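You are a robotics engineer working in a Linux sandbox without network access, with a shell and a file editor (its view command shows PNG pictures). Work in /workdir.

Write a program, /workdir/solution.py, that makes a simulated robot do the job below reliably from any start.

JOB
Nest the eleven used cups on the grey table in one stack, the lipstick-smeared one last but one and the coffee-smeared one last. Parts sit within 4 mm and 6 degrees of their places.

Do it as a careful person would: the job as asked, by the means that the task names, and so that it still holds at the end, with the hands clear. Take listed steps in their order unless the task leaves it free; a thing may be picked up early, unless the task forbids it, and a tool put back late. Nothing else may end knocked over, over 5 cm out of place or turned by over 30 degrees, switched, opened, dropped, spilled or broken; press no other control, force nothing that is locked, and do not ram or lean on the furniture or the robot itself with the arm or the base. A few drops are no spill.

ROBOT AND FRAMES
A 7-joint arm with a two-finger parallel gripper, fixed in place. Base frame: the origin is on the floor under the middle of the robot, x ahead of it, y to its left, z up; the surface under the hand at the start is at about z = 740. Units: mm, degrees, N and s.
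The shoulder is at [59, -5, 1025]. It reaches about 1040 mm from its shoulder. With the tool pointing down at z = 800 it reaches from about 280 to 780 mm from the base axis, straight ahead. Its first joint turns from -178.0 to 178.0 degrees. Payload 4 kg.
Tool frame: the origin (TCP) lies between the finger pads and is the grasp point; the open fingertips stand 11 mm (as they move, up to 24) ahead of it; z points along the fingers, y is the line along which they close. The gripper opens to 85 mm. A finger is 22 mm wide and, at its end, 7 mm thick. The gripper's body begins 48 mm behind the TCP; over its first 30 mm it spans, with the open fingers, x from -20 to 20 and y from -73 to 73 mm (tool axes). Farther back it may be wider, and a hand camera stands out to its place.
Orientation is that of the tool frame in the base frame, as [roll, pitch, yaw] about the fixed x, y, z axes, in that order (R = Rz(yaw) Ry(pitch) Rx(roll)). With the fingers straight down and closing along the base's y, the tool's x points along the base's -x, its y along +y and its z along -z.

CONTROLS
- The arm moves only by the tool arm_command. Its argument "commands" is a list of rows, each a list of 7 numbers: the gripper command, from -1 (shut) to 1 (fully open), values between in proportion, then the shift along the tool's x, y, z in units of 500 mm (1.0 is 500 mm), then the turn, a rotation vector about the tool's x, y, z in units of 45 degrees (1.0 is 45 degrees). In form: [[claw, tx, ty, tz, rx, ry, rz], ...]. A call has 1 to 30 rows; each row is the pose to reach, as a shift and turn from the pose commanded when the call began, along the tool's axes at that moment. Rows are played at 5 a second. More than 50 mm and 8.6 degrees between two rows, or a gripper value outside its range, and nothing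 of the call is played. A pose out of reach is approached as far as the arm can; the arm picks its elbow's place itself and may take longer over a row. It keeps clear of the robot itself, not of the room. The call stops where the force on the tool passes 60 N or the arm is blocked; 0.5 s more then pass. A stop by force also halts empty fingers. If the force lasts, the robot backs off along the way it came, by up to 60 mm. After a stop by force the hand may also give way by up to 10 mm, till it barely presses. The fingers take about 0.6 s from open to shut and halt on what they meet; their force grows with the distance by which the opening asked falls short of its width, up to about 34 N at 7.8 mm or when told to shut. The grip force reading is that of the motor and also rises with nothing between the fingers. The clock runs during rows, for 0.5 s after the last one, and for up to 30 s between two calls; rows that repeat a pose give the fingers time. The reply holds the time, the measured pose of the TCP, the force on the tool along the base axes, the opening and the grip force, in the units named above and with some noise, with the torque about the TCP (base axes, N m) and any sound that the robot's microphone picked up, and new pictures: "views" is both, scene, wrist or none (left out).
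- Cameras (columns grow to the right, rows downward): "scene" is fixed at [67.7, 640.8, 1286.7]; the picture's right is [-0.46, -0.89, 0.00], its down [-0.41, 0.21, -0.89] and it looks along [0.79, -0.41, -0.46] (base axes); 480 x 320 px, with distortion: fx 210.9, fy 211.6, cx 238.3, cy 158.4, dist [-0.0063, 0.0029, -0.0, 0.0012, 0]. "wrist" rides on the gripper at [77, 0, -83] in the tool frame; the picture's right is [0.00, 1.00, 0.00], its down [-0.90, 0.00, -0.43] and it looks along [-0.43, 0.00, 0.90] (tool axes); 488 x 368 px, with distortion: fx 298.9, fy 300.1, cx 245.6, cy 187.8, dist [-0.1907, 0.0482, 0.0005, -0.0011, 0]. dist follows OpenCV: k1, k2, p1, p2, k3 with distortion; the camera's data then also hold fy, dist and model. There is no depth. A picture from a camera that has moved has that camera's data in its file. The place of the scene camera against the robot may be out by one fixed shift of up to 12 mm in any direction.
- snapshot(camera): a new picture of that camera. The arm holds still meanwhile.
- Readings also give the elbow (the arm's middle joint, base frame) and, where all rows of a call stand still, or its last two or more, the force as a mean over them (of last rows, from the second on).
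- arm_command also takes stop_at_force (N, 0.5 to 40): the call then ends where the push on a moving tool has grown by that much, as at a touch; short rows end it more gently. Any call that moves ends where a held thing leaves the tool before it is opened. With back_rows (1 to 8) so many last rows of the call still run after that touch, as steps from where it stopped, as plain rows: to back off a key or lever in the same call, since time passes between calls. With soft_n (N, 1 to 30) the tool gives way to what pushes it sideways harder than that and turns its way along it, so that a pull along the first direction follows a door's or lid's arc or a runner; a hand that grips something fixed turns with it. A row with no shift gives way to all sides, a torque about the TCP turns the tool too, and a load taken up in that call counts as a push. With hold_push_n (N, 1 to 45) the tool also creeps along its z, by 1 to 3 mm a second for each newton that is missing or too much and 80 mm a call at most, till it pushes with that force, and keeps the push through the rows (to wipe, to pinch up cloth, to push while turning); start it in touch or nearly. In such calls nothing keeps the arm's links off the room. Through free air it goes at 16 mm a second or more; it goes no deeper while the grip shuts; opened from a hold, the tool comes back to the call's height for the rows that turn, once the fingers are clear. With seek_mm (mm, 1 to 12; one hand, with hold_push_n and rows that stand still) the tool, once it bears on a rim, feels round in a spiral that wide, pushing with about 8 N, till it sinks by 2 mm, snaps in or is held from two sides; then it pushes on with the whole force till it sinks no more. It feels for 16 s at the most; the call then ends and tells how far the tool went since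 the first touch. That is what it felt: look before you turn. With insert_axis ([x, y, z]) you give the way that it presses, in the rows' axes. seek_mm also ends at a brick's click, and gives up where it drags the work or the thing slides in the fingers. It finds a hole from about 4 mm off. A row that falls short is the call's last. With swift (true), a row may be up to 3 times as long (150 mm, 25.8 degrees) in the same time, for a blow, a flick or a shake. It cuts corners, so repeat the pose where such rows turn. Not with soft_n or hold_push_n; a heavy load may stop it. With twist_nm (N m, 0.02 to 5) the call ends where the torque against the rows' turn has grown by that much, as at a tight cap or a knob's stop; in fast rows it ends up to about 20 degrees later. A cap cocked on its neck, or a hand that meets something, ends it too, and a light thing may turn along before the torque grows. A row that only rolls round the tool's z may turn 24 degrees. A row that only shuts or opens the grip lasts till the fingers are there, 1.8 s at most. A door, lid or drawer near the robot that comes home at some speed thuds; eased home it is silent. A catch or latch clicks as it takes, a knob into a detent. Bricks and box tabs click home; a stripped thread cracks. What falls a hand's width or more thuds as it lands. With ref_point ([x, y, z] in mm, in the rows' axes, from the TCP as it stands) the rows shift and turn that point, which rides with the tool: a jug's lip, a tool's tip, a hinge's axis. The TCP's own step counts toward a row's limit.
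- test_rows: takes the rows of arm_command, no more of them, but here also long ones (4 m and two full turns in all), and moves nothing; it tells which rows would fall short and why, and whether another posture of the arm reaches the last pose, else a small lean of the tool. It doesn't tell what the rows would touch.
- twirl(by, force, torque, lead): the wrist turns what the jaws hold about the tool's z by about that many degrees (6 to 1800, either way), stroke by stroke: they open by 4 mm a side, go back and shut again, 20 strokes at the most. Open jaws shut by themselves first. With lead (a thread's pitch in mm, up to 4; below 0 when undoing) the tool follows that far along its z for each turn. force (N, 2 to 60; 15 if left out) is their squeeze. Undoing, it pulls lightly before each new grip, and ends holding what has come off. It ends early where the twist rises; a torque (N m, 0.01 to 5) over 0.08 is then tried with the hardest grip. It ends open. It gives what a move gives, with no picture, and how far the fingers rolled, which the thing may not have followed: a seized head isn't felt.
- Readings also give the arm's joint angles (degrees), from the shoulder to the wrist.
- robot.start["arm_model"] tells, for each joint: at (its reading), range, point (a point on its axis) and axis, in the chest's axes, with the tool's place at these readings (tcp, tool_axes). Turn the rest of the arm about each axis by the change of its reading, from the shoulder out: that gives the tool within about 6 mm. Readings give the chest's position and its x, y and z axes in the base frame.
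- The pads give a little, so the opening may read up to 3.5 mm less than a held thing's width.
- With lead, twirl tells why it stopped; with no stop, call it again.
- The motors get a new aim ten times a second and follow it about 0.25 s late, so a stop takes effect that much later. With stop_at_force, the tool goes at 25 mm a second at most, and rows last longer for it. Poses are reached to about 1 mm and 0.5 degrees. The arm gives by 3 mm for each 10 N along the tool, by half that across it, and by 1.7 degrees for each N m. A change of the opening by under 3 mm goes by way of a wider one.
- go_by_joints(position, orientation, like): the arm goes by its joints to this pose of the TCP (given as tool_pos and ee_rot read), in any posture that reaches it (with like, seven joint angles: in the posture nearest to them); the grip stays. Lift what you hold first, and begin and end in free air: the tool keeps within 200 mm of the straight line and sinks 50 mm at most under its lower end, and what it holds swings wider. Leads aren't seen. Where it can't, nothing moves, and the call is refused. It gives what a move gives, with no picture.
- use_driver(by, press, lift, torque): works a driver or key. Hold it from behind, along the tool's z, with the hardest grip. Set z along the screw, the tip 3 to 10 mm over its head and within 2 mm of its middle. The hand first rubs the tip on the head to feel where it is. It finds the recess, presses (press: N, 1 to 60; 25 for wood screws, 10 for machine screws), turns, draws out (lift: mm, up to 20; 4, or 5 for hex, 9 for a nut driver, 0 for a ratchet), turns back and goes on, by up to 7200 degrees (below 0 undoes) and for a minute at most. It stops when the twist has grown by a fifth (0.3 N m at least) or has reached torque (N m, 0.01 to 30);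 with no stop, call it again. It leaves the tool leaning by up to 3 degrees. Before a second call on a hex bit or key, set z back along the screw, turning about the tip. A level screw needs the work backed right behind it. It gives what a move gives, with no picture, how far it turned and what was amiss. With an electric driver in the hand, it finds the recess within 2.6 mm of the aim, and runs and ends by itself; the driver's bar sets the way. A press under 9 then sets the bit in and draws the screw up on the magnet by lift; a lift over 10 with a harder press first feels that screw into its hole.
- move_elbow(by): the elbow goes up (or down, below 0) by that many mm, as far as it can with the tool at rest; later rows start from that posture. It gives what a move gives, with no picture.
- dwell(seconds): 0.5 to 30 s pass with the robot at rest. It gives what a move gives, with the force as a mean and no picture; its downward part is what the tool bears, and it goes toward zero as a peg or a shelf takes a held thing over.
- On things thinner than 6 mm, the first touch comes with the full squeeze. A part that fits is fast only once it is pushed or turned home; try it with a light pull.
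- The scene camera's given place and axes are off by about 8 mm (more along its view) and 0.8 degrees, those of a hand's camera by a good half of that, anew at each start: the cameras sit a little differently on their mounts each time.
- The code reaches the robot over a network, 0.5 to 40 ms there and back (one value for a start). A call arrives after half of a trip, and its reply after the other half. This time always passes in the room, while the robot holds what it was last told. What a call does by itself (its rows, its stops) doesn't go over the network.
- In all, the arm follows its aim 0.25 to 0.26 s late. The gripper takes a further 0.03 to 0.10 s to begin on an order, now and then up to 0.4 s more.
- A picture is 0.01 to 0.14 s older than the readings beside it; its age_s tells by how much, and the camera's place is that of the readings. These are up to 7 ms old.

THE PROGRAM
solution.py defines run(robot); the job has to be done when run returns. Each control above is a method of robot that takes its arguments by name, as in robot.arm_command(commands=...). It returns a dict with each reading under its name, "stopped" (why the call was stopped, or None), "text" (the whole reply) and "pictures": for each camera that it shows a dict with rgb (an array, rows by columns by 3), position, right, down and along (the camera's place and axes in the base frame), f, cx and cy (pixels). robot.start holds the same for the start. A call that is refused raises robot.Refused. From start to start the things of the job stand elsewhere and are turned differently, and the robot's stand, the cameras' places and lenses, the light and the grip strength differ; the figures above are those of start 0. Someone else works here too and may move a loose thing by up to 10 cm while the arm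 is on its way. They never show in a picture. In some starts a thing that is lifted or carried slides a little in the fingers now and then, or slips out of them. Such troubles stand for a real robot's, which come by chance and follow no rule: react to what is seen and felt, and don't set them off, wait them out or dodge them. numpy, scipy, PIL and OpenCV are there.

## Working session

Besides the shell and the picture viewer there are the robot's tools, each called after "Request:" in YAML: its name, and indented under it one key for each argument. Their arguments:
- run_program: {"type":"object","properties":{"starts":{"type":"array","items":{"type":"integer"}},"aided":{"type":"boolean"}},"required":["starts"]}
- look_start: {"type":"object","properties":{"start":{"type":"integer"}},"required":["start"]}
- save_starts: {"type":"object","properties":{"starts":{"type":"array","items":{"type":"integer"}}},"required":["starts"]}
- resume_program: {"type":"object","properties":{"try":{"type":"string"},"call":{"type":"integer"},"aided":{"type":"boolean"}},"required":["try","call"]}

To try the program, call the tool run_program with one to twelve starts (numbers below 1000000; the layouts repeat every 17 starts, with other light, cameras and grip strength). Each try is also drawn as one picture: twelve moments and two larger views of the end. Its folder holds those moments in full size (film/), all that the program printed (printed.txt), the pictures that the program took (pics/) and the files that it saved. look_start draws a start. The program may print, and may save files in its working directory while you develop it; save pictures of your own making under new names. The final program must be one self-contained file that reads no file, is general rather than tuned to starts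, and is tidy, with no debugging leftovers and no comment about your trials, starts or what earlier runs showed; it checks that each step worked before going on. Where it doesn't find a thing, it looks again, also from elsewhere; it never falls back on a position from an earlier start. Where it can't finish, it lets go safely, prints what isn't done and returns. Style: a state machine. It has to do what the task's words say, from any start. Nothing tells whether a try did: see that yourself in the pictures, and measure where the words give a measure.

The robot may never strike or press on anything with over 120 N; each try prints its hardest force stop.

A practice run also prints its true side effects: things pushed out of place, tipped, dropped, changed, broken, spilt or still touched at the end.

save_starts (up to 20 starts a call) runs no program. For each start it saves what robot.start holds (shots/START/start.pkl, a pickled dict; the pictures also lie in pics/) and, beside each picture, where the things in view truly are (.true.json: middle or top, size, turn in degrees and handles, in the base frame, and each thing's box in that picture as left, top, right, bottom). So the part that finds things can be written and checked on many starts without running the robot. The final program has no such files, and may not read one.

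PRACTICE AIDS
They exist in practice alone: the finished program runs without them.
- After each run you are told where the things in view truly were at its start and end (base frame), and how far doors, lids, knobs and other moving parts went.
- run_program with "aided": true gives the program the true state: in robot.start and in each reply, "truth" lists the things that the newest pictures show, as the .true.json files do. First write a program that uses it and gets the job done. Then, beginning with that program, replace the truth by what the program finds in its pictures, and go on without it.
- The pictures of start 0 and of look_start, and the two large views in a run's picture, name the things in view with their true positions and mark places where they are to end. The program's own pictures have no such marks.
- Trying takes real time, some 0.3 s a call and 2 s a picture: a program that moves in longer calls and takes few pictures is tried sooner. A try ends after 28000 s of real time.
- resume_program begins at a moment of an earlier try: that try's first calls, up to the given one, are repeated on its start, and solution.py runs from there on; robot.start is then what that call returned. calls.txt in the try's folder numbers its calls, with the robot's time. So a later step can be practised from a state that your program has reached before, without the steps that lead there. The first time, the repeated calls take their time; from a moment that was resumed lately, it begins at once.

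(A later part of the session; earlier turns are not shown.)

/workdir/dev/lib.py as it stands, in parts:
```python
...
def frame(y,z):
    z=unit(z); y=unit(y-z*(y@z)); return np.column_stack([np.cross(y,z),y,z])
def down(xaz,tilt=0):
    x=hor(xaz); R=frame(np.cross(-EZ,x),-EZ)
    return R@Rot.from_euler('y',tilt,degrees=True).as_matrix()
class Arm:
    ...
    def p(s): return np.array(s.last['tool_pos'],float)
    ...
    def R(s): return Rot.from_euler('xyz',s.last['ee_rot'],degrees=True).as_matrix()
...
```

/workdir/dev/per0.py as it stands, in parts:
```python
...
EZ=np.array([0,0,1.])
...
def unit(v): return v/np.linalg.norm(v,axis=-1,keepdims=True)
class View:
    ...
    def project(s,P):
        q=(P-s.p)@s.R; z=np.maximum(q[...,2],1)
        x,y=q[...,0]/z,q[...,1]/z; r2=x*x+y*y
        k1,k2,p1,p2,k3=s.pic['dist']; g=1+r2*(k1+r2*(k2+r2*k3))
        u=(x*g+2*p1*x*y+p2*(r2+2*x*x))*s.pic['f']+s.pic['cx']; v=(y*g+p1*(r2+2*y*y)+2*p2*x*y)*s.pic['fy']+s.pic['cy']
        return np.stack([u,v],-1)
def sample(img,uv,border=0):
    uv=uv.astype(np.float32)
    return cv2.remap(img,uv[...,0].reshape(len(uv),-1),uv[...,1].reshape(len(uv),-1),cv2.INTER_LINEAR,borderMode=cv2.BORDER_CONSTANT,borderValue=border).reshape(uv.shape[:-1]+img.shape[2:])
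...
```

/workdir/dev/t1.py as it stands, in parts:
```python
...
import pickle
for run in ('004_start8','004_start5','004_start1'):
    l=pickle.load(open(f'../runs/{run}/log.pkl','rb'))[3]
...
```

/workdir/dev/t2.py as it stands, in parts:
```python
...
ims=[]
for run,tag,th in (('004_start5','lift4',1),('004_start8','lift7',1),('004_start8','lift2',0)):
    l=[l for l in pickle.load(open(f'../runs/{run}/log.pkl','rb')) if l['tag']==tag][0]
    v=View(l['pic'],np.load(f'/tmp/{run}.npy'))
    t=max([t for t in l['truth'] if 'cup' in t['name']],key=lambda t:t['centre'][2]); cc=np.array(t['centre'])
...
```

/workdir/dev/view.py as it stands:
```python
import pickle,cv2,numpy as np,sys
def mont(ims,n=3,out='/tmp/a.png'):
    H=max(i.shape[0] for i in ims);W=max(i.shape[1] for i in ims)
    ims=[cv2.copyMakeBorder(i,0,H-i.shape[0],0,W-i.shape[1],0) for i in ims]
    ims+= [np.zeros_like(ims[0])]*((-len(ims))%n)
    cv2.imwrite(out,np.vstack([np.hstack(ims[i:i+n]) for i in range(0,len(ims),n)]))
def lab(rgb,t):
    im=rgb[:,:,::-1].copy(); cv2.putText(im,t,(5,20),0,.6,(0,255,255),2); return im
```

View /tmp/a.png

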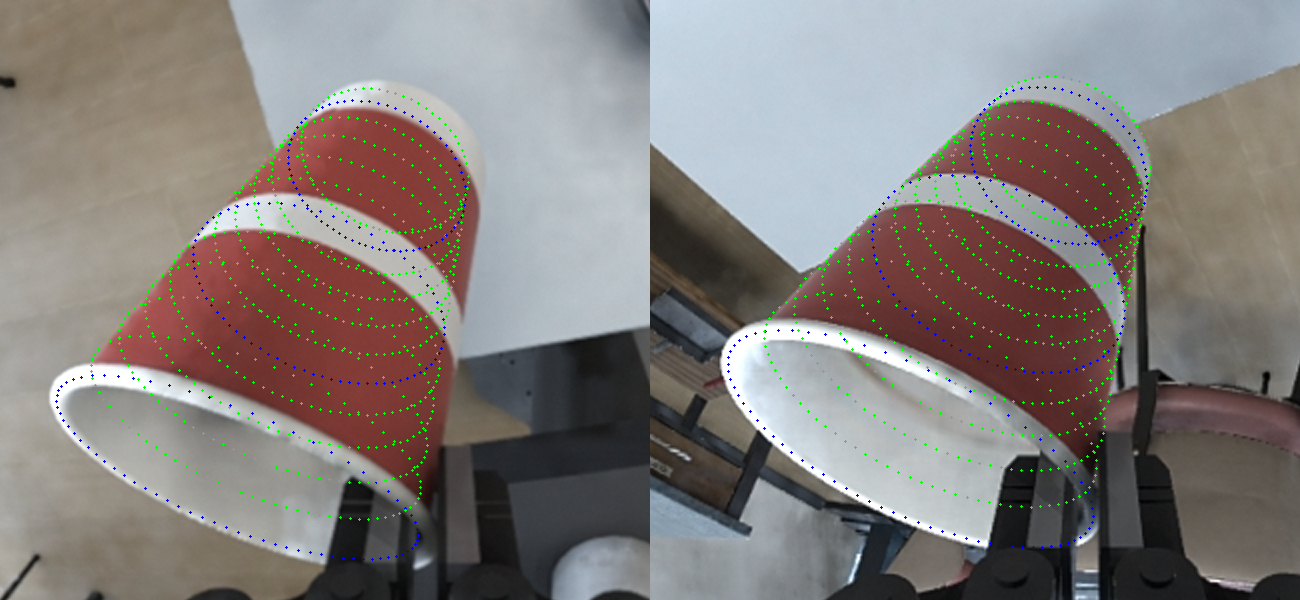

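```bash
cd /workdir/dev; cat > t3.py <<'E'
from per0 import *
from view import *
# average colour on the wall as a function of depth, for assumed radii; and silhouettes
obs=[]
for run in ('004_start8','004_start5','004_start1'):
  for l in pickle.load(open(f'../runs/{run}/log.pkl','rb')):
    if l['cam']!='wrist' or not l['tag'].startswith(('pre','shut')): continue
    v=View(l['pic'],np.load(f'/tmp/{run}.npy'))
    cups=[t for t in l['truth'] if 'cup' in t['name'] and t['tilt']==0]
    for t in cups:
        if sum(np.hypot(*(np.subtract(o['centre'],t['centre'])[:2]))<20 for o in cups)>1: continue
        c=np.array(t['centre'])+[0,0,53.8]; h=np.linalg.norm((v.p-c)[:2])
        if h>90 and np.linalg.norm(v.p-c)<300: obs.append((v,c))
print(len(obs))
def edges(v,c,sh):
    r0,k,d1,d2,d3=sh; P=[];T=[];S=[]
    e=v.p-c; h=np.hypot(e[0],e[1]); az=np.arctan2(e[1],e[0])
    lim=np.arccos(np.clip((r0+k*e[2])/h,-1,1))
    def pt(t,d): return c+(r0-k*d)*np.array([np.cos(az+t),np.sin(az+t),0])-d*EZ
    for d,s in((d1,-1),(d2,1),(d3,-1)):
        for t in np.linspace(-.8,.8,9)*lim: P.append(pt(t,d));T.append(pt(t+.01,d));S.append(pt(t,d+s))
    for d in(22,30,60,68,76,82):
        for s in(-1,1): P.append(pt(s*lim,d));T.append(pt(s*lim,d+1));S.append(pt(s*lim*.7,d))
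    return [v.project(np.array(x)) for x in(P,T,S)]
sh=np.array([39,12/108,38,51,90])
for reach in (4,3,2):
    M=[]
    for v,c in obs:
        uv,T,S=edges(v,c,sh); t=unit(T-uv); n=np.stack([t[:,1],-t[:,0]],1); n*=np.sign(((S-uv)*n).sum(1))[:,None]
        off=np.arange(-reach-2,reach+2.01,.25); pts=uv[:,None]+n[:,None]*off[None,:,None]
        pr=sum(sample(v.red,pts+d*t[:,None]) for d in(-1,0,1))/3
        ker=np.sign(np.arange(-8,9))*np.exp(-np.arange(-8,9)**2/50.); r=cv2.filter2D(pr,-1,(ker/abs(ker).sum()*2)[None].astype(np.float32))[:,8:-8]
        j=r.argmax(1);i=np.arange(len(j)); ok=(r[i,j]>15)&(j>0)&(j<r.shape[1]-1)&(sample(v.free,pts).min(1)>.99)
        M.append((pts[i,j+8],n,ok))
    f=lambda x:np.concatenate([((edges(v,c,x)[0]-m)*n).sum(1)[ok] for (v,c),(m,n,ok) in zip(obs,M)])
    r=least_squares(f,sh,loss='cauchy',f_scale=.5,x_scale=[1,.01,1,1,1]); sh=r.x; print(sh,len(r.fun),np.median(abs(r.fun)))
E
python3 t3.py
```

```text
132
[38.46965512  0.1057719  38.83190778 51.55918484 89.58204093] 961 0.4176149448763376
[38.44981774  0.10546145 38.8321894  51.5922128  89.48373744] 946 0.48735363320933733
[38.43710255  0.10520247 38.84653749 51.62990916 89.430081  ] 930 0.49062954422174065
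```

```bash
cd /workdir/dev; cat > t4.py <<'E'
from per0 import *
from view import *
ims=[]
def crop(pic,p,R,f=4,s=60):
    v=View(pic); u=v.project(p+R@[30,0,-50]).astype(int)
    im=cv2.copyMakeBorder(pic['rgb'][:,:,::-1],100,100,100,100,0)[u[1]+100-s:u[1]+100+s,u[0]+100-s:u[0]+100+s]
    im=cv2.resize(im,None,fx=f,fy=f,interpolation=cv2.INTER_CUBIC); im=(255*(im/255.)**.55).astype(np.uint8)
    for q in([0,0,0],[77,0,-83],[0,73,-48],[0,-73,-48],[77,40,-83],[77,-40,-83]):
        w=(v.project(p+R@q)-u+s+.5)*f; cv2.circle(im,(int(w[0]),int(w[1])),3,(0,255,0),-1)
    return im
for s in (0,16,12,14,1,15):
    d=pickle.load(open(f'../shots/{s}/start.pkl','rb'))
    ims.append(crop(d['pictures']['scene'],np.array(d['tool_pos']),Rot.from_euler('xyz',d['ee_rot'],degrees=True).as_matrix()))
mont(ims,3)
for run in ('004_start8','004_start5','004_start1'):
    E=pickle.load(open(f'../runs/{run}/ev.pkl','rb')); Q=np.array([r['joint angles'] for t,r in E]); print(Q.min(0),Q.max(0))
E
python3 t4.py
```

```text
[ -11.7   11.8  -28.6   13.9  -41.9   35.1 -109.8] [ 53.7  63.7  16.4 113.5  14.8 111.1  94.1]
[-76.6  -3.9 -40.7  73.3 -12.6  25.  -94.2] [-10.3  33.    2.2 135.2  19.5  94.5  89.8]
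[ 16.2   0.5 -48.9  73.5  -7.9  26.  -56.4] [ 62.6  42.6  -0.2 131.7  25.5  95.5  91. ]
```

View /tmp/a.png

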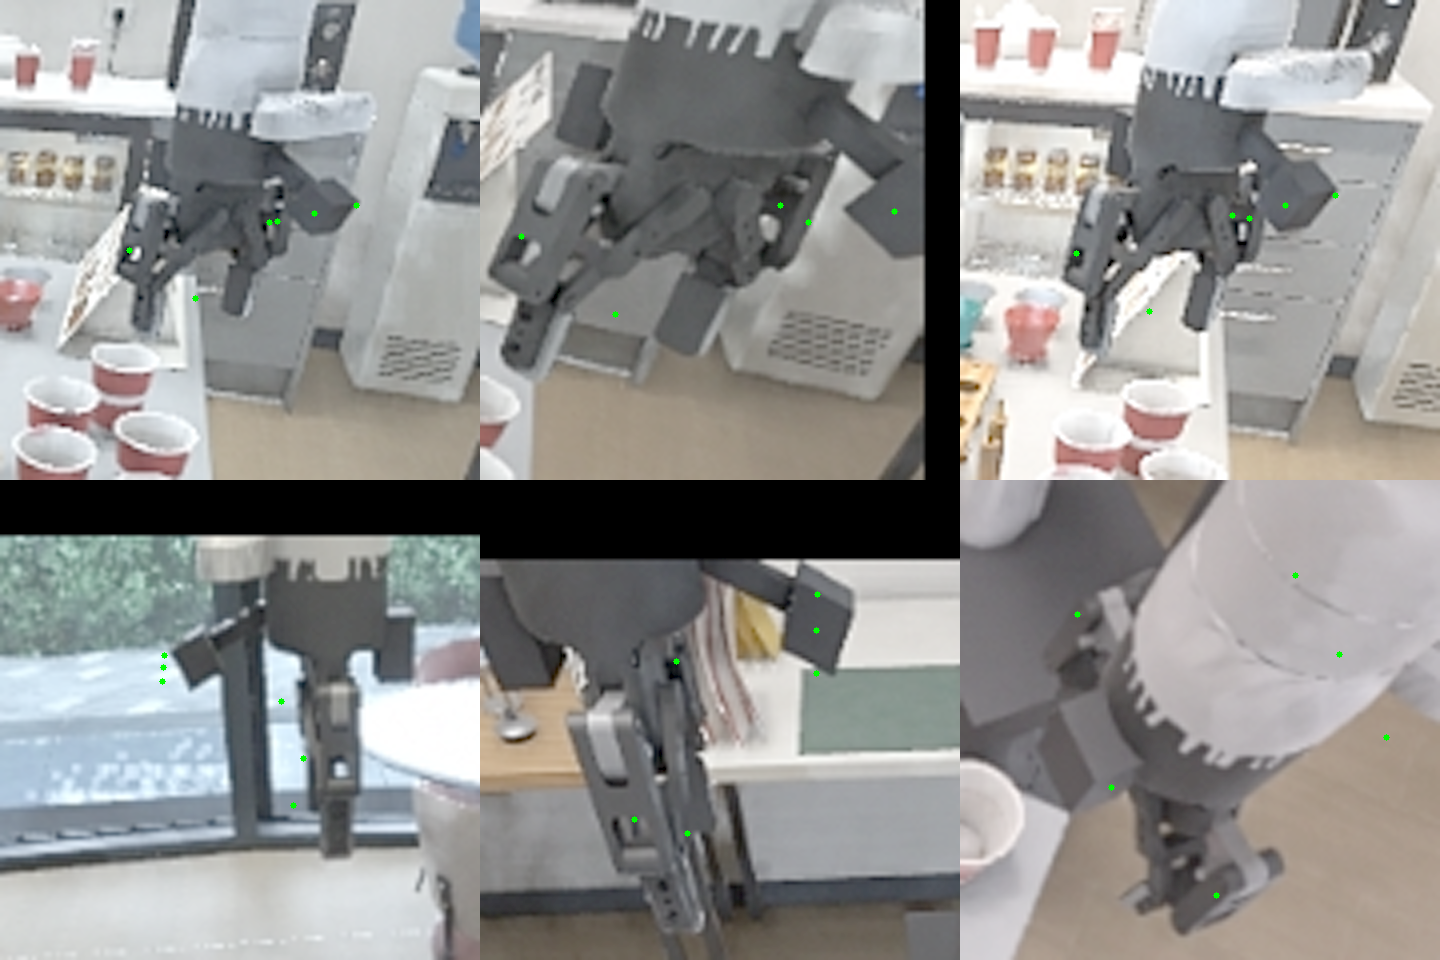

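```bash
cd /workdir/dev; cat > t5.py <<'E'
from per0 import *
from view import *
ims=[]
for run,tag in (('004_start1','survey'),):
    L=[l for l in pickle.load(open(f'../runs/{run}/log.pkl','rb')) if l['tag']==tag]
    X,Y=np.meshgrid(np.arange(-150,950,1.),np.arange(850,200,-1.))
    acc=np.zeros(X.shape+(3,));W=np.zeros(X.shape)
    for l in L:
        v=View(l['pic'],np.load(f'/tmp/{run}.npy')); P=np.dstack([X,Y,X*0+740]); uv=v.project(P)
        q=(P-v.p)@v.R; w=sample(v.free,uv)*(np.hypot(q[...,0],q[...,1])<1.4*q[...,2])*np.exp(-np.hypot(X-v.p[0],Y-v.p[1])/20)
        acc+=sample(v.rgb,uv)*w[...,None];W+=w
    im=(acc/(W[...,None]+1e-30)).astype(np.uint8)[:,:,::-1].copy()
    for x in range(-100,950,100): cv2.line(im,(x+150,0),(x+150,650),(0,255,0),1); cv2.putText(im,str(x),(x+152,640),0,.5,(0,255,255),1)
    for y in range(300,850,100): cv2.line(im,(0,850-y),(1100,850-y),(0,255,0),1); cv2.putText(im,str(y),(2,848-y),0,.5,(0,255,255),1)
d=pickle.load(open('../shots/11/start.pkl','rb'))['pictures']['scene']
z=cv2.resize(d['rgb'][60:220,80:400,::-1],None,fx=3.4,fy=3.4,interpolation=cv2.INTER_CUBIC)
cv2.imwrite('/tmp/a.png',np.vstack([im,cv2.resize(z,(1100,550))]))
E
python3 t5.py
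```

```text
(no output)
```

View /tmp/a.png

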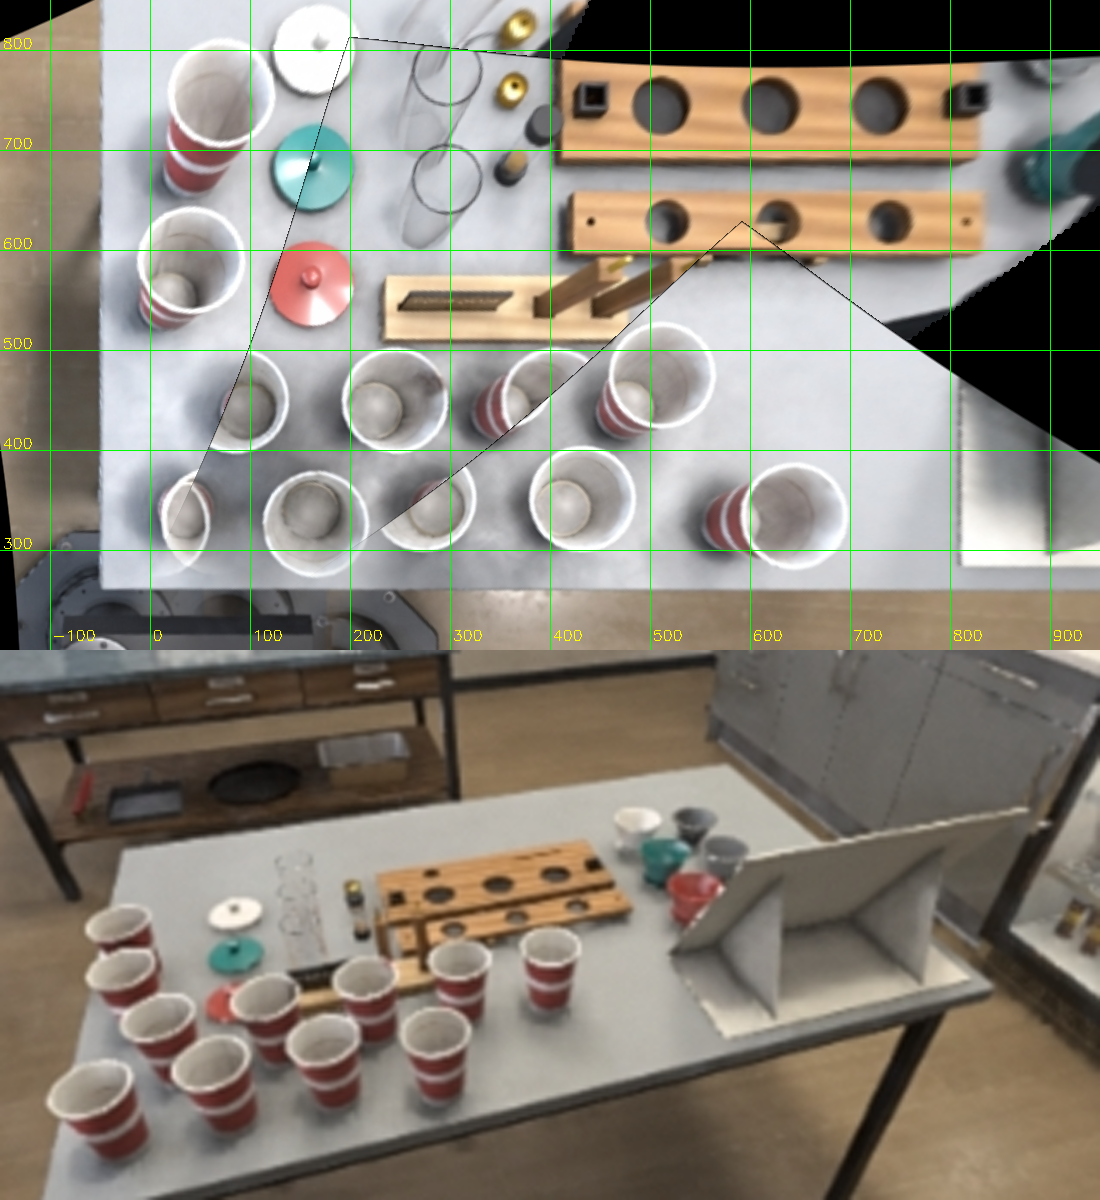

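```bash
cd /workdir/dev; cat > p1_geometry.py <<'E'
"""Nest eleven paper cups in one stack, the lipstick one last but one and the coffee one last.

The hand camera finds the cups and their smears. Each cup is pinched at its rim, measured in the
hand, and lowered upright into the stack. Units: mm, degrees, N; base frame unless said otherwise.
"""
from dataclasses import dataclass
from itertools import product

import cv2
import numpy as np
from scipy.optimize import least_squares
from scipy.spatial.transform import Rotation

CUP_COUNT = 11
TABLE_Z = 740.0
CLUTTER_Z = TABLE_Z + 170      # the small things that stand among the cups end below this

# The cup. Depths count from the middle of its rolled rim towards its foot.
CUP_HEIGHT = 107.8
RIM_RADIUS = 39.9
BEAD = 1.6
WALL_RADIUS = 38.45
TAPER = 0.105
BAND_EDGES = ((38.8, -1), (51.6, 1), (89.5, -1))    # depth, and the way in which the red lies
PITCH = 7.1                                         # rise of the stack with each cup
RIM_Z = TABLE_Z + CUP_HEIGHT

# The arm and the hand.
WRIST_TO_TCP = 309.5
WRIST_REACH = (275.0, 715.0)
MAX_ROLL = 130.0               # turn of the hand against the arm's plane
TIP_AHEAD = 24.0               # of the TCP, with the fingers nearly shut
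FULL_OPENING = 85.0
LOOK_OPENING = 24.0
RELEASE_OPENING = 14.0
PINCH_DEPTH = 30.0
PINCH_LEAN = 9.0               # a pinched cup hangs upright when the fingers lean by this much

UP = np.array([0.0, 0.0, 1.0])


# ---------------------------------------------------------------------------------- geometry

def unit(v):
    return v / np.maximum(np.linalg.norm(v, axis=-1, keepdims=True), 1e-9)


def wrap(angle):
    return (angle + 180) % 360 - 180


def azimuth(v):
    return np.degrees(np.arctan2(v[1], v[0]))


def heading(angle):
    return np.array([np.cos(np.radians(angle)), np.sin(np.radians(angle)), 0.0])


def gap(a, b):
    """Distance seen from above."""
    return np.linalg.norm((np.asarray(a) - np.asarray(b))[..., :2], axis=-1)


def angle_between(a, b):
    return np.degrees(np.arccos(np.clip(a @ b, -1, 1)))


def turn(axis, angle):
    return Rotation.from_rotvec(np.asarray(axis, float) * angle, degrees=True).as_matrix()


def swing(a, b):
    """The smallest rotation that takes direction a to direction b."""
    return turn(unit(np.cross(a, b)), angle_between(a, b))


def circle(axis, count):
    """Evenly spread unit vectors across an axis."""
    first = unit(np.cross(axis, [0.3, 0.5, 0.1] if abs(axis[2]) > 0.7 else UP))
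    t = np.arange(count)[:, None] * 2 * np.pi / count
    return np.cos(t) * first + np.sin(t) * np.cross(axis, first)


@dataclass
class Pose:
    """Place and orientation of the tool."""
    p: np.ndarray
    R: np.ndarray

    @staticmethod
    def from_angles(p, yaw, lean):
        """The tool's x points to yaw; lean is a rotation vector that tips it from straight down."""
        x = heading(yaw)
        return Pose(p, np.column_stack([x, np.cross(-UP, x), -UP]) @ turn(lean, 1))

    def angles(self):
        level = swing(self.R[:, 2], -UP) @ self.R
        return azimuth(level[:, 0]), Rotation.from_matrix(level.T @ self.R).as_rotvec(degrees=True)

    def at(self, local):
        return self.p + np.asarray(local, float) @ self.R.T

    def shifted(self, by):
        return Pose(self.p + by, self.R)


@dataclass
class Shape:
    """Where a cup is: the middle of its rim, and its axis from foot to rim."""
    rim: np.ndarray
    axis: np.ndarray

    def wall(self, depth, outward):
        depth = np.asarray(depth, float)[..., None]
        return self.rim - depth * self.axis + (WALL_RADIUS - TAPER * depth) * outward

    def outline(self):
        """Points whose hull is the cup."""
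        around = circle(self.axis, 24)
        return np.vstack([self.rim + (RIM_RADIUS + BEAD) * around, self.wall(CUP_HEIGHT, around)])

    def middle(self):
        return self.rim - self.axis * CUP_HEIGHT / 2

    def in_tool(self, pose):
        return Shape((self.rim - pose.p) @ pose.R, self.axis @ pose.R)

    def in_base(self, pose):
        return Shape(pose.at(self.rim), pose.R @ self.axis)


def pinch_pose(cup, outward, side, slant, depth):
    """The tool with one finger in the cup and one outside, at the rim's point towards outward.

    side picks which finger is outside; slant turns the hand about the line along which it closes.
    """
    lean = np.radians(PINCH_LEAN)
    z = -cup.axis * np.cos(lean) - outward * np.sin(lean)
    y = side * (outward * np.cos(lean) - cup.axis * np.sin(lean))
    R = np.column_stack([np.cross(y, z), y, z]) @ turn([0, 1, 0], slant)
    return Pose(cup.rim + outward * (RIM_RADIUS - 0.8) + R[:, 2] * (depth - TIP_AHEAD), R)


def hand_balls(pose, opening):
    """Centres and radii of balls that cover the hand, its camera and the wrist."""
    half = opening / 2
    finger = [(half + 4, 14, 12), (half + 8, -6, 14), (half + 18, -26, 20), (45, -58, 28)]
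    balls = np.array([(0, side * y, z, r) for y, z, r in finger for side in (-1, 1)]
                     + [(0, 0, -100, 46), (-50, 0, -88, 24), (80, 0, -88, 32), (62, 0, -165, 48),
                        (0, 0, -180, 50), (0, 0, -250, 52), (0, 0, -WRIST_TO_TCP, 60)])
    return pose.at(balls[:, :3]), balls[:, 3]


def hand_bottom(pose, opening):
    centres, radii = hand_balls(pose, opening)
    return (centres[:, 2] - radii).min()


def clearance(pose, opening, rims):
    """Least distance between the hand and the standing cups that have these rims."""
    if not len(rims):
        return np.inf
    centres, radii = hand_balls(pose, opening)
    rims = np.asarray(rims)
    beside = np.maximum(gap(centres[:, None], rims[None]) - RIM_RADIUS - BEAD, 0)
    above = np.maximum(centres[:, None, 2] - rims[None, :, 2] - BEAD, 0)
    return (np.hypot(beside, above) - radii[:, None]).min()


E
cat > p2_vision.py <<'E'
# ------------------------------------------------------------------------------------ vision

def sample(image, pixels):
    grid = np.clip(pixels, -1e4, 1e4).astype(np.float32).reshape(len(pixels), -1, 2)
    values = cv2.remap(image, grid, None, cv2.INTER_LINEAR)
    return values.reshape(pixels.shape[:-1] + image.shape[2:])


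class Picture:
    """A picture with its camera's model. mount is a shift and a turn that correct the camera's place."""

    def __init__(self, data, mount=np.zeros(6)):
        self.data = data
        self.rgb = np.asarray(data["rgb"], np.float32)
        self.white = self.rgb.min(axis=2)
        self.red = self.rgb @ np.float32([1, -2, 1])
        self.free = np.ones_like(self.white)
        self.place(mount)

    def place(self, mount):
        axes = np.column_stack([self.data[name] for name in ("right", "down", "along")])
        self.eye = np.asarray(self.data["position"]) + axes @ mount[:3]
        self.axes = axes @ turn(mount[3:], 1)
        self.lens = np.array([[self.data["f"], 0, self.data["cx"]],
                              [0, self.data.get("fy", self.data["f"]), self.data["cy"]], [0, 0, 1]])
        self.dist = np.asarray(self.data.get("dist", np.zeros(5)), float)

    def project(self, points):
        local = (points - self.eye) @ self.axes
        x, y = (local[..., i] / np.maximum(local[..., 2], 1) for i in (0, 1))
        k1, k2, p1, p2, k3 = self.dist
        r2 = x * x + y * y
        gain = 1 + r2 * (k1 + r2 * (k2 + r2 * k3))
        bent = np.stack([x * gain + 2 * p1 * x * y + p2 * (r2 + 2 * x * x),
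                         y * gain + 2 * p2 * x * y + p1 * (r2 + 2 * y * y)], axis=-1)
        return bent * np.diag(self.lens)[:2] + self.lens[:2, 2]

    def on_plane(self, pixels, z):
        """Where the rays of these pixels meet a level plane; rays that miss it are left out."""
        flat = cv2.undistortPoints(np.float64(pixels).reshape(-1, 1, 2), self.lens, self.dist)[:, 0]
        rays = np.column_stack([flat, np.ones(len(flat))]) @ self.axes.T
        rays = rays[rays[:, 2] < -0.1]
        return self.eye + rays * ((z - self.eye[2]) / rays[:, 2:])

    def hide(self, points):
        """Leave the hull of these points out of what is measured."""
        hull = cv2.convexHull(np.int32(np.clip(self.project(points), -5e3, 5e3)))
        cv2.fillPoly(self.free, [hull], 0)
        cv2.polylines(self.free, [hull], True, 0, 5)

    def hide_hand(self, pose, opening):
        half = opening / 2
        parts = ((12, (0, half + 13), (-15, 25)), (15, (0, half + 20), (-35, -6)),
                 (19, (0, half + 42), (-45, -15)), (19, (0, 70), (-45, -26)))
        for x, ys, zs in parts:
            self.hide(pose.at(list(product((-x, x), (-ys[1], ys[1]), zs))))

    def red_points(self, z):
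        """The cup-red pixels, put on a level plane."""
        rows, columns = np.nonzero(self.red_mask())
        return self.on_plane(np.column_stack([columns, rows]), z) if len(rows) else np.zeros((0, 3))

    def red_mask(self):
        share = cv2.GaussianBlur(self.red, (0, 0), 1) / (self.rgb.sum(axis=2) + 60)
        return (share > 0.16) & (self.free > 0)


def rim_candidates(picture, z):
    """Middles of bright rings as large as a cup's rim, with the picture put on a level plane."""
    cell = 1.5
    span = np.arange(-1, 1, cell / np.clip(1.25 * (picture.eye[2] - z), 200, 480))
    span = span * cell / (span[1] - span[0])
    ahead = picture.axes[:, 2]
    middle = picture.eye + ahead * (z - picture.eye[2]) / min(ahead[2], -0.5)
    x, y = np.meshgrid(middle[0] + span, middle[1] + span)
    pixels = picture.project(np.dstack([x, y, np.full_like(x, z)]))
    flat = cv2.GaussianBlur(sample(picture.white, pixels), (0, 0), 0.6)
    seen = cv2.erode(sample(picture.free, pixels), np.ones((7, 7)))

    def moved(image, by):
        return cv2.warpAffine(image, np.float32([[1, 0, -by[0]], [0, 1, -by[1]]]), image.shape[::-1])

    radii = RIM_RADIUS / cell + np.array([-1.5, 0, 1.5])
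    votes = np.zeros((len(radii),) + flat.shape, np.float32)
    count = np.zeros_like(flat)
    directions = circle(UP, 36)[:18]
    for direction in directions:
        flanks = moved(flat, 2.6 * direction), moved(flat, -2.6 * direction)
        ridge = np.minimum(flat - (flanks[0] + flanks[1]) / 2, 12 + 2 * (flat - np.maximum(*flanks)))
        ridge = np.clip(ridge / 20, 0, 1) * seen
        for way in (direction, -direction):
            count += moved(seen, radii[1] * way)
            for vote, radius in zip(votes, radii):
                vote += moved(ridge, radius * way)
    score = votes.max(axis=0) / np.maximum(count, 1.5 * len(directions))
    peaks = (score > 0.42) & (score == cv2.dilate(score, np.ones((25, 25))))
    return [np.array([x[i, j], y[i, j], z]) for i, j in zip(*np.nonzero(peaks))]


def model_edges(picture, cup, with_wall):
    """The cup's edges that face the camera: points, directions along them, and for the edges of its
    red paint a point on the red side. The rim's points come first; their count is given too."""
    around = circle(cup.axis, 60)
    eye = picture.eye - cup.rim
    height = eye @ cup.axis
    towards = eye - height * cup.axis

    def facing(outward):
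        return (outward @ towards - TAPER * height - WALL_RADIUS) / np.linalg.norm(eye)

    shown = around if height > 0 else around[facing(around) > 0]
    points, along = [cup.rim + RIM_RADIUS * shown], [np.cross(cup.axis, shown)]
    inside = [np.tile(cup.rim, (len(shown), 1))]
    limit = (WALL_RADIUS + TAPER * height) / max(np.linalg.norm(towards), 1e-6)
    if with_wall and abs(limit) < 0.9:
        front = around[::2][facing(around[::2]) > 0.06]
        for depth, way in BAND_EDGES:
            points.append(cup.wall(depth, front))
            along.append(np.cross(cup.axis, front))
            inside.append(cup.wall(depth + 2 * way, front))
        depths = np.array([16, 22, 28, 34, 57, 64, 71, 78, 85])
        for side in (-1, 1):
            outward = turn(cup.axis, side * np.degrees(np.arccos(limit))) @ unit(towards)
            points.append(cup.wall(depths, outward))
            along.append(np.tile(cup.axis + TAPER * outward, (len(depths), 1)))
            inside.append(cup.wall(depths, unit(towards)))
    return np.vstack(points), np.vstack(along), np.vstack(inside), len(shown)


def match_edges(picture, cup, with_wall, reach):
    """Search across each visible edge of the model, reach mm either way, for the edge in the picture."""
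    points, along, inside, rim_count = model_edges(picture, cup, with_wall)
    if not len(points):
        return None
    pixels = picture.project(points)
    along = unit(picture.project(points + 0.5 * along) - pixels)
    across = along[:, ::-1] * [1, -1]
    across *= np.where(((picture.project(inside) - pixels) * across).sum(axis=1) < 0, -1, 1)[:, None]
    scale = picture.lens[0, 0] / np.linalg.norm(points - picture.eye, axis=1)
    kernel = np.arange(-12, 13) * 0.25
    offsets = np.arange(-reach - 3, reach + 3.1, 0.25)
    line = pixels[:, None] + (across * scale[:, None])[:, None] * offsets[:, None]
    strips = [line + (along * scale[:, None] * s)[:, None] for s in (-1, 0, 1)]
    bar = (abs(kernel) <= 1.25) / 11 - (abs(kernel) >= 1.75) / 12
    step = np.sign(kernel) * np.exp(-kernel ** 2 / 2)
    on_rim = np.arange(len(points)) < rim_count
    ridge, edge = (cv2.filter2D(sum(sample(image, strip) for strip in strips) / 3, -1,
                                np.float32(weights[None]))[:, 12:-12]
                   for image, weights in ((picture.white, bar), (picture.red, step / abs(step).sum())))
    response = np.where(on_rim[:, None], ridge, edge)
    best = np.argmax(response * (1 - 0.3 * (offsets[12:-12] / reach) ** 2), axis=1)
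    rows = np.arange(len(points))
    visible = sample(picture.free, line[:, ::4]).min(axis=1) > 0.99
    found = (response[rows, best] > 9) & (best > 0) & (best < response.shape[1] - 1)
    weights = across / scale[:, None]
    return (points[visible], line[rows, best + 12][visible], weights[visible], found[visible],
            on_rim[visible])


@dataclass
class Fit:
    """A cup fitted to a picture, with the number of edge points in view and of those that agree."""
    cup: Shape
    rim_seen: int = 0
    rim_hits: int = 0
    wall_seen: int = 0
    wall_hits: int = 0

    @property
    def hits(self):
        return self.rim_hits + self.wall_hits

    @property
    def support(self):
        return self.hits / max(self.rim_seen + self.wall_seen, 1)


SLIDES, RISES, FLOATS, ROLLS = (0, 1), (0, 1, 2), (0, 1, 2, 3, 4, 5), (0, 1, 5)


def fit_cup(picture, cup, freedom, with_wall=False, reaches=(5, 3, 2)):
    """Move the model onto the picture's edges. freedom lists the shifts and turns that it may make."""
    freedom = list(freedom)
    for reach in reaches + (None,):
        matched = match_edges(picture, cup, with_wall, reach or 2)
        if matched is None or matched[3].sum() < 8:
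            return Fit(cup)
        points, targets, weights, found, on_rim = matched

        def misses(moved):
            return ((picture.project(moved) - targets) * weights).sum(axis=1)

        error = misses(points)
        if reach is None:
            hit = found & (abs(error) < 0.9)
            return Fit(cup, on_rim.sum(), hit[on_rim].sum(), (~on_rim).sum(), hit[~on_rim].sum())
        motions = list(np.eye(3)) + [np.radians(np.cross(axis, points - cup.rim)) for axis in np.eye(3)]
        slopes = np.column_stack([(misses(points + 0.1 * motions[i]) - error) / 0.1 for i in freedom])
        change = np.zeros(6)
        for spread in (1.0, 0.4, 0.2, 0.2):
            trust = found / (1 + ((error + slopes @ change[freedom]) / (spread * reach)) ** 2)
            normal = slopes.T @ (slopes * trust[:, None]) + 0.02 * np.eye(len(freedom))
            change[freedom] = -np.linalg.solve(normal, slopes.T @ (trust * error))
        cup = Shape(cup.rim + change[:3], turn(change[3:], 1) @ cup.axis)


def measure_rim(picture, rim, freedom=RISES, least=30):
    """The rim of the standing cup that is expected here, or None if it is not there."""
    fit = fit_cup(picture, Shape(np.asarray(rim, float), UP), freedom)
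    return fit.cup.rim if fit.rim_hits >= max(least, 0.7 * fit.rim_seen) else None


def find_rims(picture, z):
    """The rims of all standing cups whose height is near z."""
    rims = []
    for candidate in rim_candidates(picture, z):
        rim = measure_rim(picture, candidate)
        if rim is not None and all(gap(rim, other) > 30 for other in rims):
            rims.append(rim)
    return rims


def find_held(picture, pose, expected):
    """The cup in the fingers, in the tool's frame. It may have slid or swung from where it was."""
    def fitted(cup, reaches):
        return fit_cup(picture, cup.in_base(pose), FLOATS, True, reaches)

    def pinched(fit):
        cup = fit.cup.in_tool(pose)
        points = cup.rim + RIM_RADIUS * circle(cup.axis, 72)
        return np.any((abs(points - [0, 0, 6]) < [16, 5, 24]).all(axis=1))

    best = fitted(expected, (5, 4, 3, 2))
    if best.support < 0.85 or not pinched(best):
        side = np.sign(expected.rim[1])
        fits = [best]
        for slide, swung, lean in product((0, 9, 18), range(-60, 61, 10), (9, 17)):
            R = turn([0, 1, 0], swung) @ turn([1, 0, 0], side * lean)
            rim = np.array([0, 0, TIP_AHEAD - PINCH_DEPTH + slide]) + R @ [0, side * (RIM_RADIUS - 1), 0]
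            fits.append(fitted(Shape(rim, -R[:, 2]), (8, 6, 4, 3, 2)))
        best = max(fits, key=lambda fit: fit.hits * fit.support * pinched(fit))
    good = best.support > 0.6 and best.hits >= 25 and pinched(best)
    return best.cup.in_tool(pose) if good else None


def smears(picture, rim):
    """How pink the inside is just under the rim, and how dark and brown lower down."""
    return 0.0, 0.0


def calibrate(sightings, mount):
    """The hand camera's mount under which all sightings of each cup agree, at a standing cup's height.

    A sighting is a picture and a rim's middle in its camera's axes.
    """
    def places(trial):
        for picture in {id(picture): picture for picture, _ in sightings}.values():
            picture.place(trial)
        return np.array([picture.eye + picture.axes @ local for picture, local in sightings])

    first = places(mount)
    same = gap(first[:, None], first[None]) < 35
    noise = np.array([np.linalg.norm(local) for _, local in sightings])[:, None] * [0.002, 0.002, 0.005]
    share = same / noise[:, 0] ** 2
    share /= share.sum(axis=1, keepdims=True)

    def residuals(trial):
        rims = places(trial)
        wanted = share @ rims
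        wanted[:, 2] = RIM_Z
        return np.r_[((rims - wanted) / noise).ravel(), trial / [5, 5, 12, 0.5, 0.5, 0.5]]

    mount = least_squares(residuals, mount, loss="soft_l1").x
    places(mount)
    return mount


E
cat > t6.py <<'E'
exec(open('p1_geometry.py').read()+open('p2_vision.py').read())
from view import *
import time
ims=[]
for run in ('004_start8','004_start5','004_start1'):
    L=[l for l in pickle.load(open(f'../runs/{run}/log.pkl','rb')) if l['cam']=='wrist']
    S=[];t0=time.time();n=0
    for l in L:
        if not l['tag'].startswith(('survey','pre')): continue
        pic=Picture(l['pic']); pic.hide_hand(Pose(l['p'],l['R']),l['opening']); n+=1
        for r in find_rims(pic,RIM_Z):
            T=np.array([t['centre'] for t in l['truth'] if 'cup' in t['name']])
            if gap(T,r).min()>20: print('false',l['tag'],r)
            if abs(r[2]-RIM_Z)<25 and (gap(T,r)<20).sum()==1: S.append((pic,(r-pic.eye)@pic.axes))
    m=calibrate(S,np.zeros(6)); m0=np.load(f'/tmp/{run}.npy'); print(run,n,len(S),m.round(2),m0[:3].round(2),np.degrees(m0[3:]).round(2),time.time()-t0)
    for l in L:
        if not l['tag'].startswith(('lift','over')): continue
        pose=Pose(l['p'],l['R']); pic=Picture(l['pic'],m); pic.hide_hand(pose,l['opening'])
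        t=max([t for t in l['truth'] if 'cup' in t['name']],key=lambda t:t['centre'][2])
        side=np.sign((t['centre']-pose.p)@pose.R[:,1]); R=turn([1,0,0],side*9)
        t0=time.time(); h=find_held(pic,pose,Shape(np.array([0,0,8])+R@[0,side*39,0],-R[:,2]))
        if h is None: print(l['tag'],'none'); continue
        b=h.in_base(pose); f=fit_cup(pic,b,FLOATS,True,(2,))
        if l['tag'][0]=='l': print(l['tag'],(b.middle()-t['centre']).round(1),round(angle_between(b.axis,UP),1),t['tilt'],h.rim.round(1),h.axis.round(2),f.rim_hits,f.rim_seen,f.wall_hits,f.wall_seen,round(time.time()-t0,1))
    for l in (L[3],L[5]):
        pic=Picture(l['pic'],m); pic.hide_hand(Pose(l['p'],l['R']),l['opening'])
        im=l['pic']['rgb'][:,:,::-1].copy(); im[pic.free==0,1]=np.minimum(im[pic.free==0,1].astype(int)+60,255); ims.append(im)
mont(ims[0::2]+ims[1::2])
E
python3 t6.py
```

```text
004_start8 13 25 [ 1.15  3.02  2.86 -0.53 -0.11  0.17] [1.83 3.84 3.03] [-0.39 -0.24  0.2 ] 2.110698699951172
lift0 [ 0.9 -0.3 -0.4] 0.8 1 [  0.4 -38.4  15.2] [-0.01 -0.16 -0.99] 27 27 31 41 0.0
lift1 [-0.6  0.4 -0.3] 0.7 1 [ 0.1 38.5 15.5] [-0.02  0.15 -0.99] 27 27 33 41 0.0
lift2 [ 0.   0.6 -0.3] 0.2 0 [ 1.  38.2 14.3] [ 0.    0.16 -0.99] 27 27 31 38 0.0
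lift3 [ 0.2 -0.2 -0.4] 0.8 1 [  1.  -38.6  14.9] [-0.01 -0.16 -0.99] 27 27 27 41 0.8
lift4 [ 0.9 -0.4 -0.3] 1.2 1 [  1.3 -38.8  15.4] [ 0.02 -0.16 -0.99] 27 27 27 38 0.8
lift5 [-1.1  0.3  0.3] 0.5 1 [ 0.1 38.  15. ] [ 0.    0.16 -0.99] 27 27 33 41 0.0
lift6 [ 0.5 -0.5  0.2] 0.4 1 [ -0.  -38.6  14.7] [-0.   -0.16 -0.99] 26 26 31 41 0.0
lift7 [-0.2 -1.1 -0.2] 7.3 7 [  4.9 -37.4  18. ] [-0.46 -0.28 -0.84] 29 29 44 49 0.9
lift8 [ 1.1  0.9 -0.4] 1.2 1 [ 0.5 38.3 12.9] [-0.02  0.16 -0.99] 27 27 33 38 0.0
lift9 [0.1 1.2 0.6] 0.6 0 [ 0.6 38.1 14.9] [ 0.01  0.16 -0.99] 26 27 30 38 0.8
004_start5 9 27 [ 3.51  0.69  0.93 -0.06  0.02 -0.23] [3.2  1.6  1.33] [ 0.    0.14 -0.31] 1.6038973331451416
lift0 [ 0.8 -0.3  0.3] 0.2 0 [ 0.3 39.2 14.4] [-0.    0.16 -0.99] 27 27 33 41 0.0
lift1 [ 0.8 -0.8 -0.5] 0.2 0 [ 1.2 38.3 13.6] [ 0.    0.16 -0.99] 27 27 31 41 0.0
lift2 [ 0.2  0.5 -0.1] 0.6 1 [ 0.8 39.  14.3] [-0.    0.16 -0.99] 27 27 33 41 0.0
lift3 [-0.  -1.   0.2] 0.1 0 [  0.9 -38.3  15. ] [-0.   -0.16 -0.99] 26 26 29 41 0.8
lift4 [ 1.3 -1.1 -0.5] 31.3 31 [  4.2 -36.8  13.6] [-0.51 -0.25 -0.83] 27 27 47 49 0.7
004_start1 9 29 [  2.6   -0.66 -16.18  -0.19  -0.04  -0.4 ] [  2.93   0.41 -17.81] [-0.2  -0.05 -0.3 ] 1.5778586864471436
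lift0 [ 0.   0.7 -0.5] 0.7 1 [  0.1 -38.6  15.3] [-0.01 -0.16 -0.99] 27 27 31 41 0.0
lift1 [-0.8  0.2  0.2] 0.4 0 [ 0.6 38.5 15.5] [ 0.01  0.15 -0.99] 28 28 27 38 0.8
lift2 [-0.8 -0.1 -0.4] 0.9 1 [ 0.1 38.3 16.1] [-0.02  0.16 -0.99] 27 27 33 41 0.0
lift3 [ 0.2  1.1 -0.1] 1.0 1 [  0.1 -39.   14.9] [-0.02 -0.15 -0.99] 26 26 27 41 0.8
lift4 [0.  0.7 0. ] 0.5 1 [  0.7 -38.9  15.5] [ 0.01 -0.16 -0.99] 27 27 32 41 0.0
```

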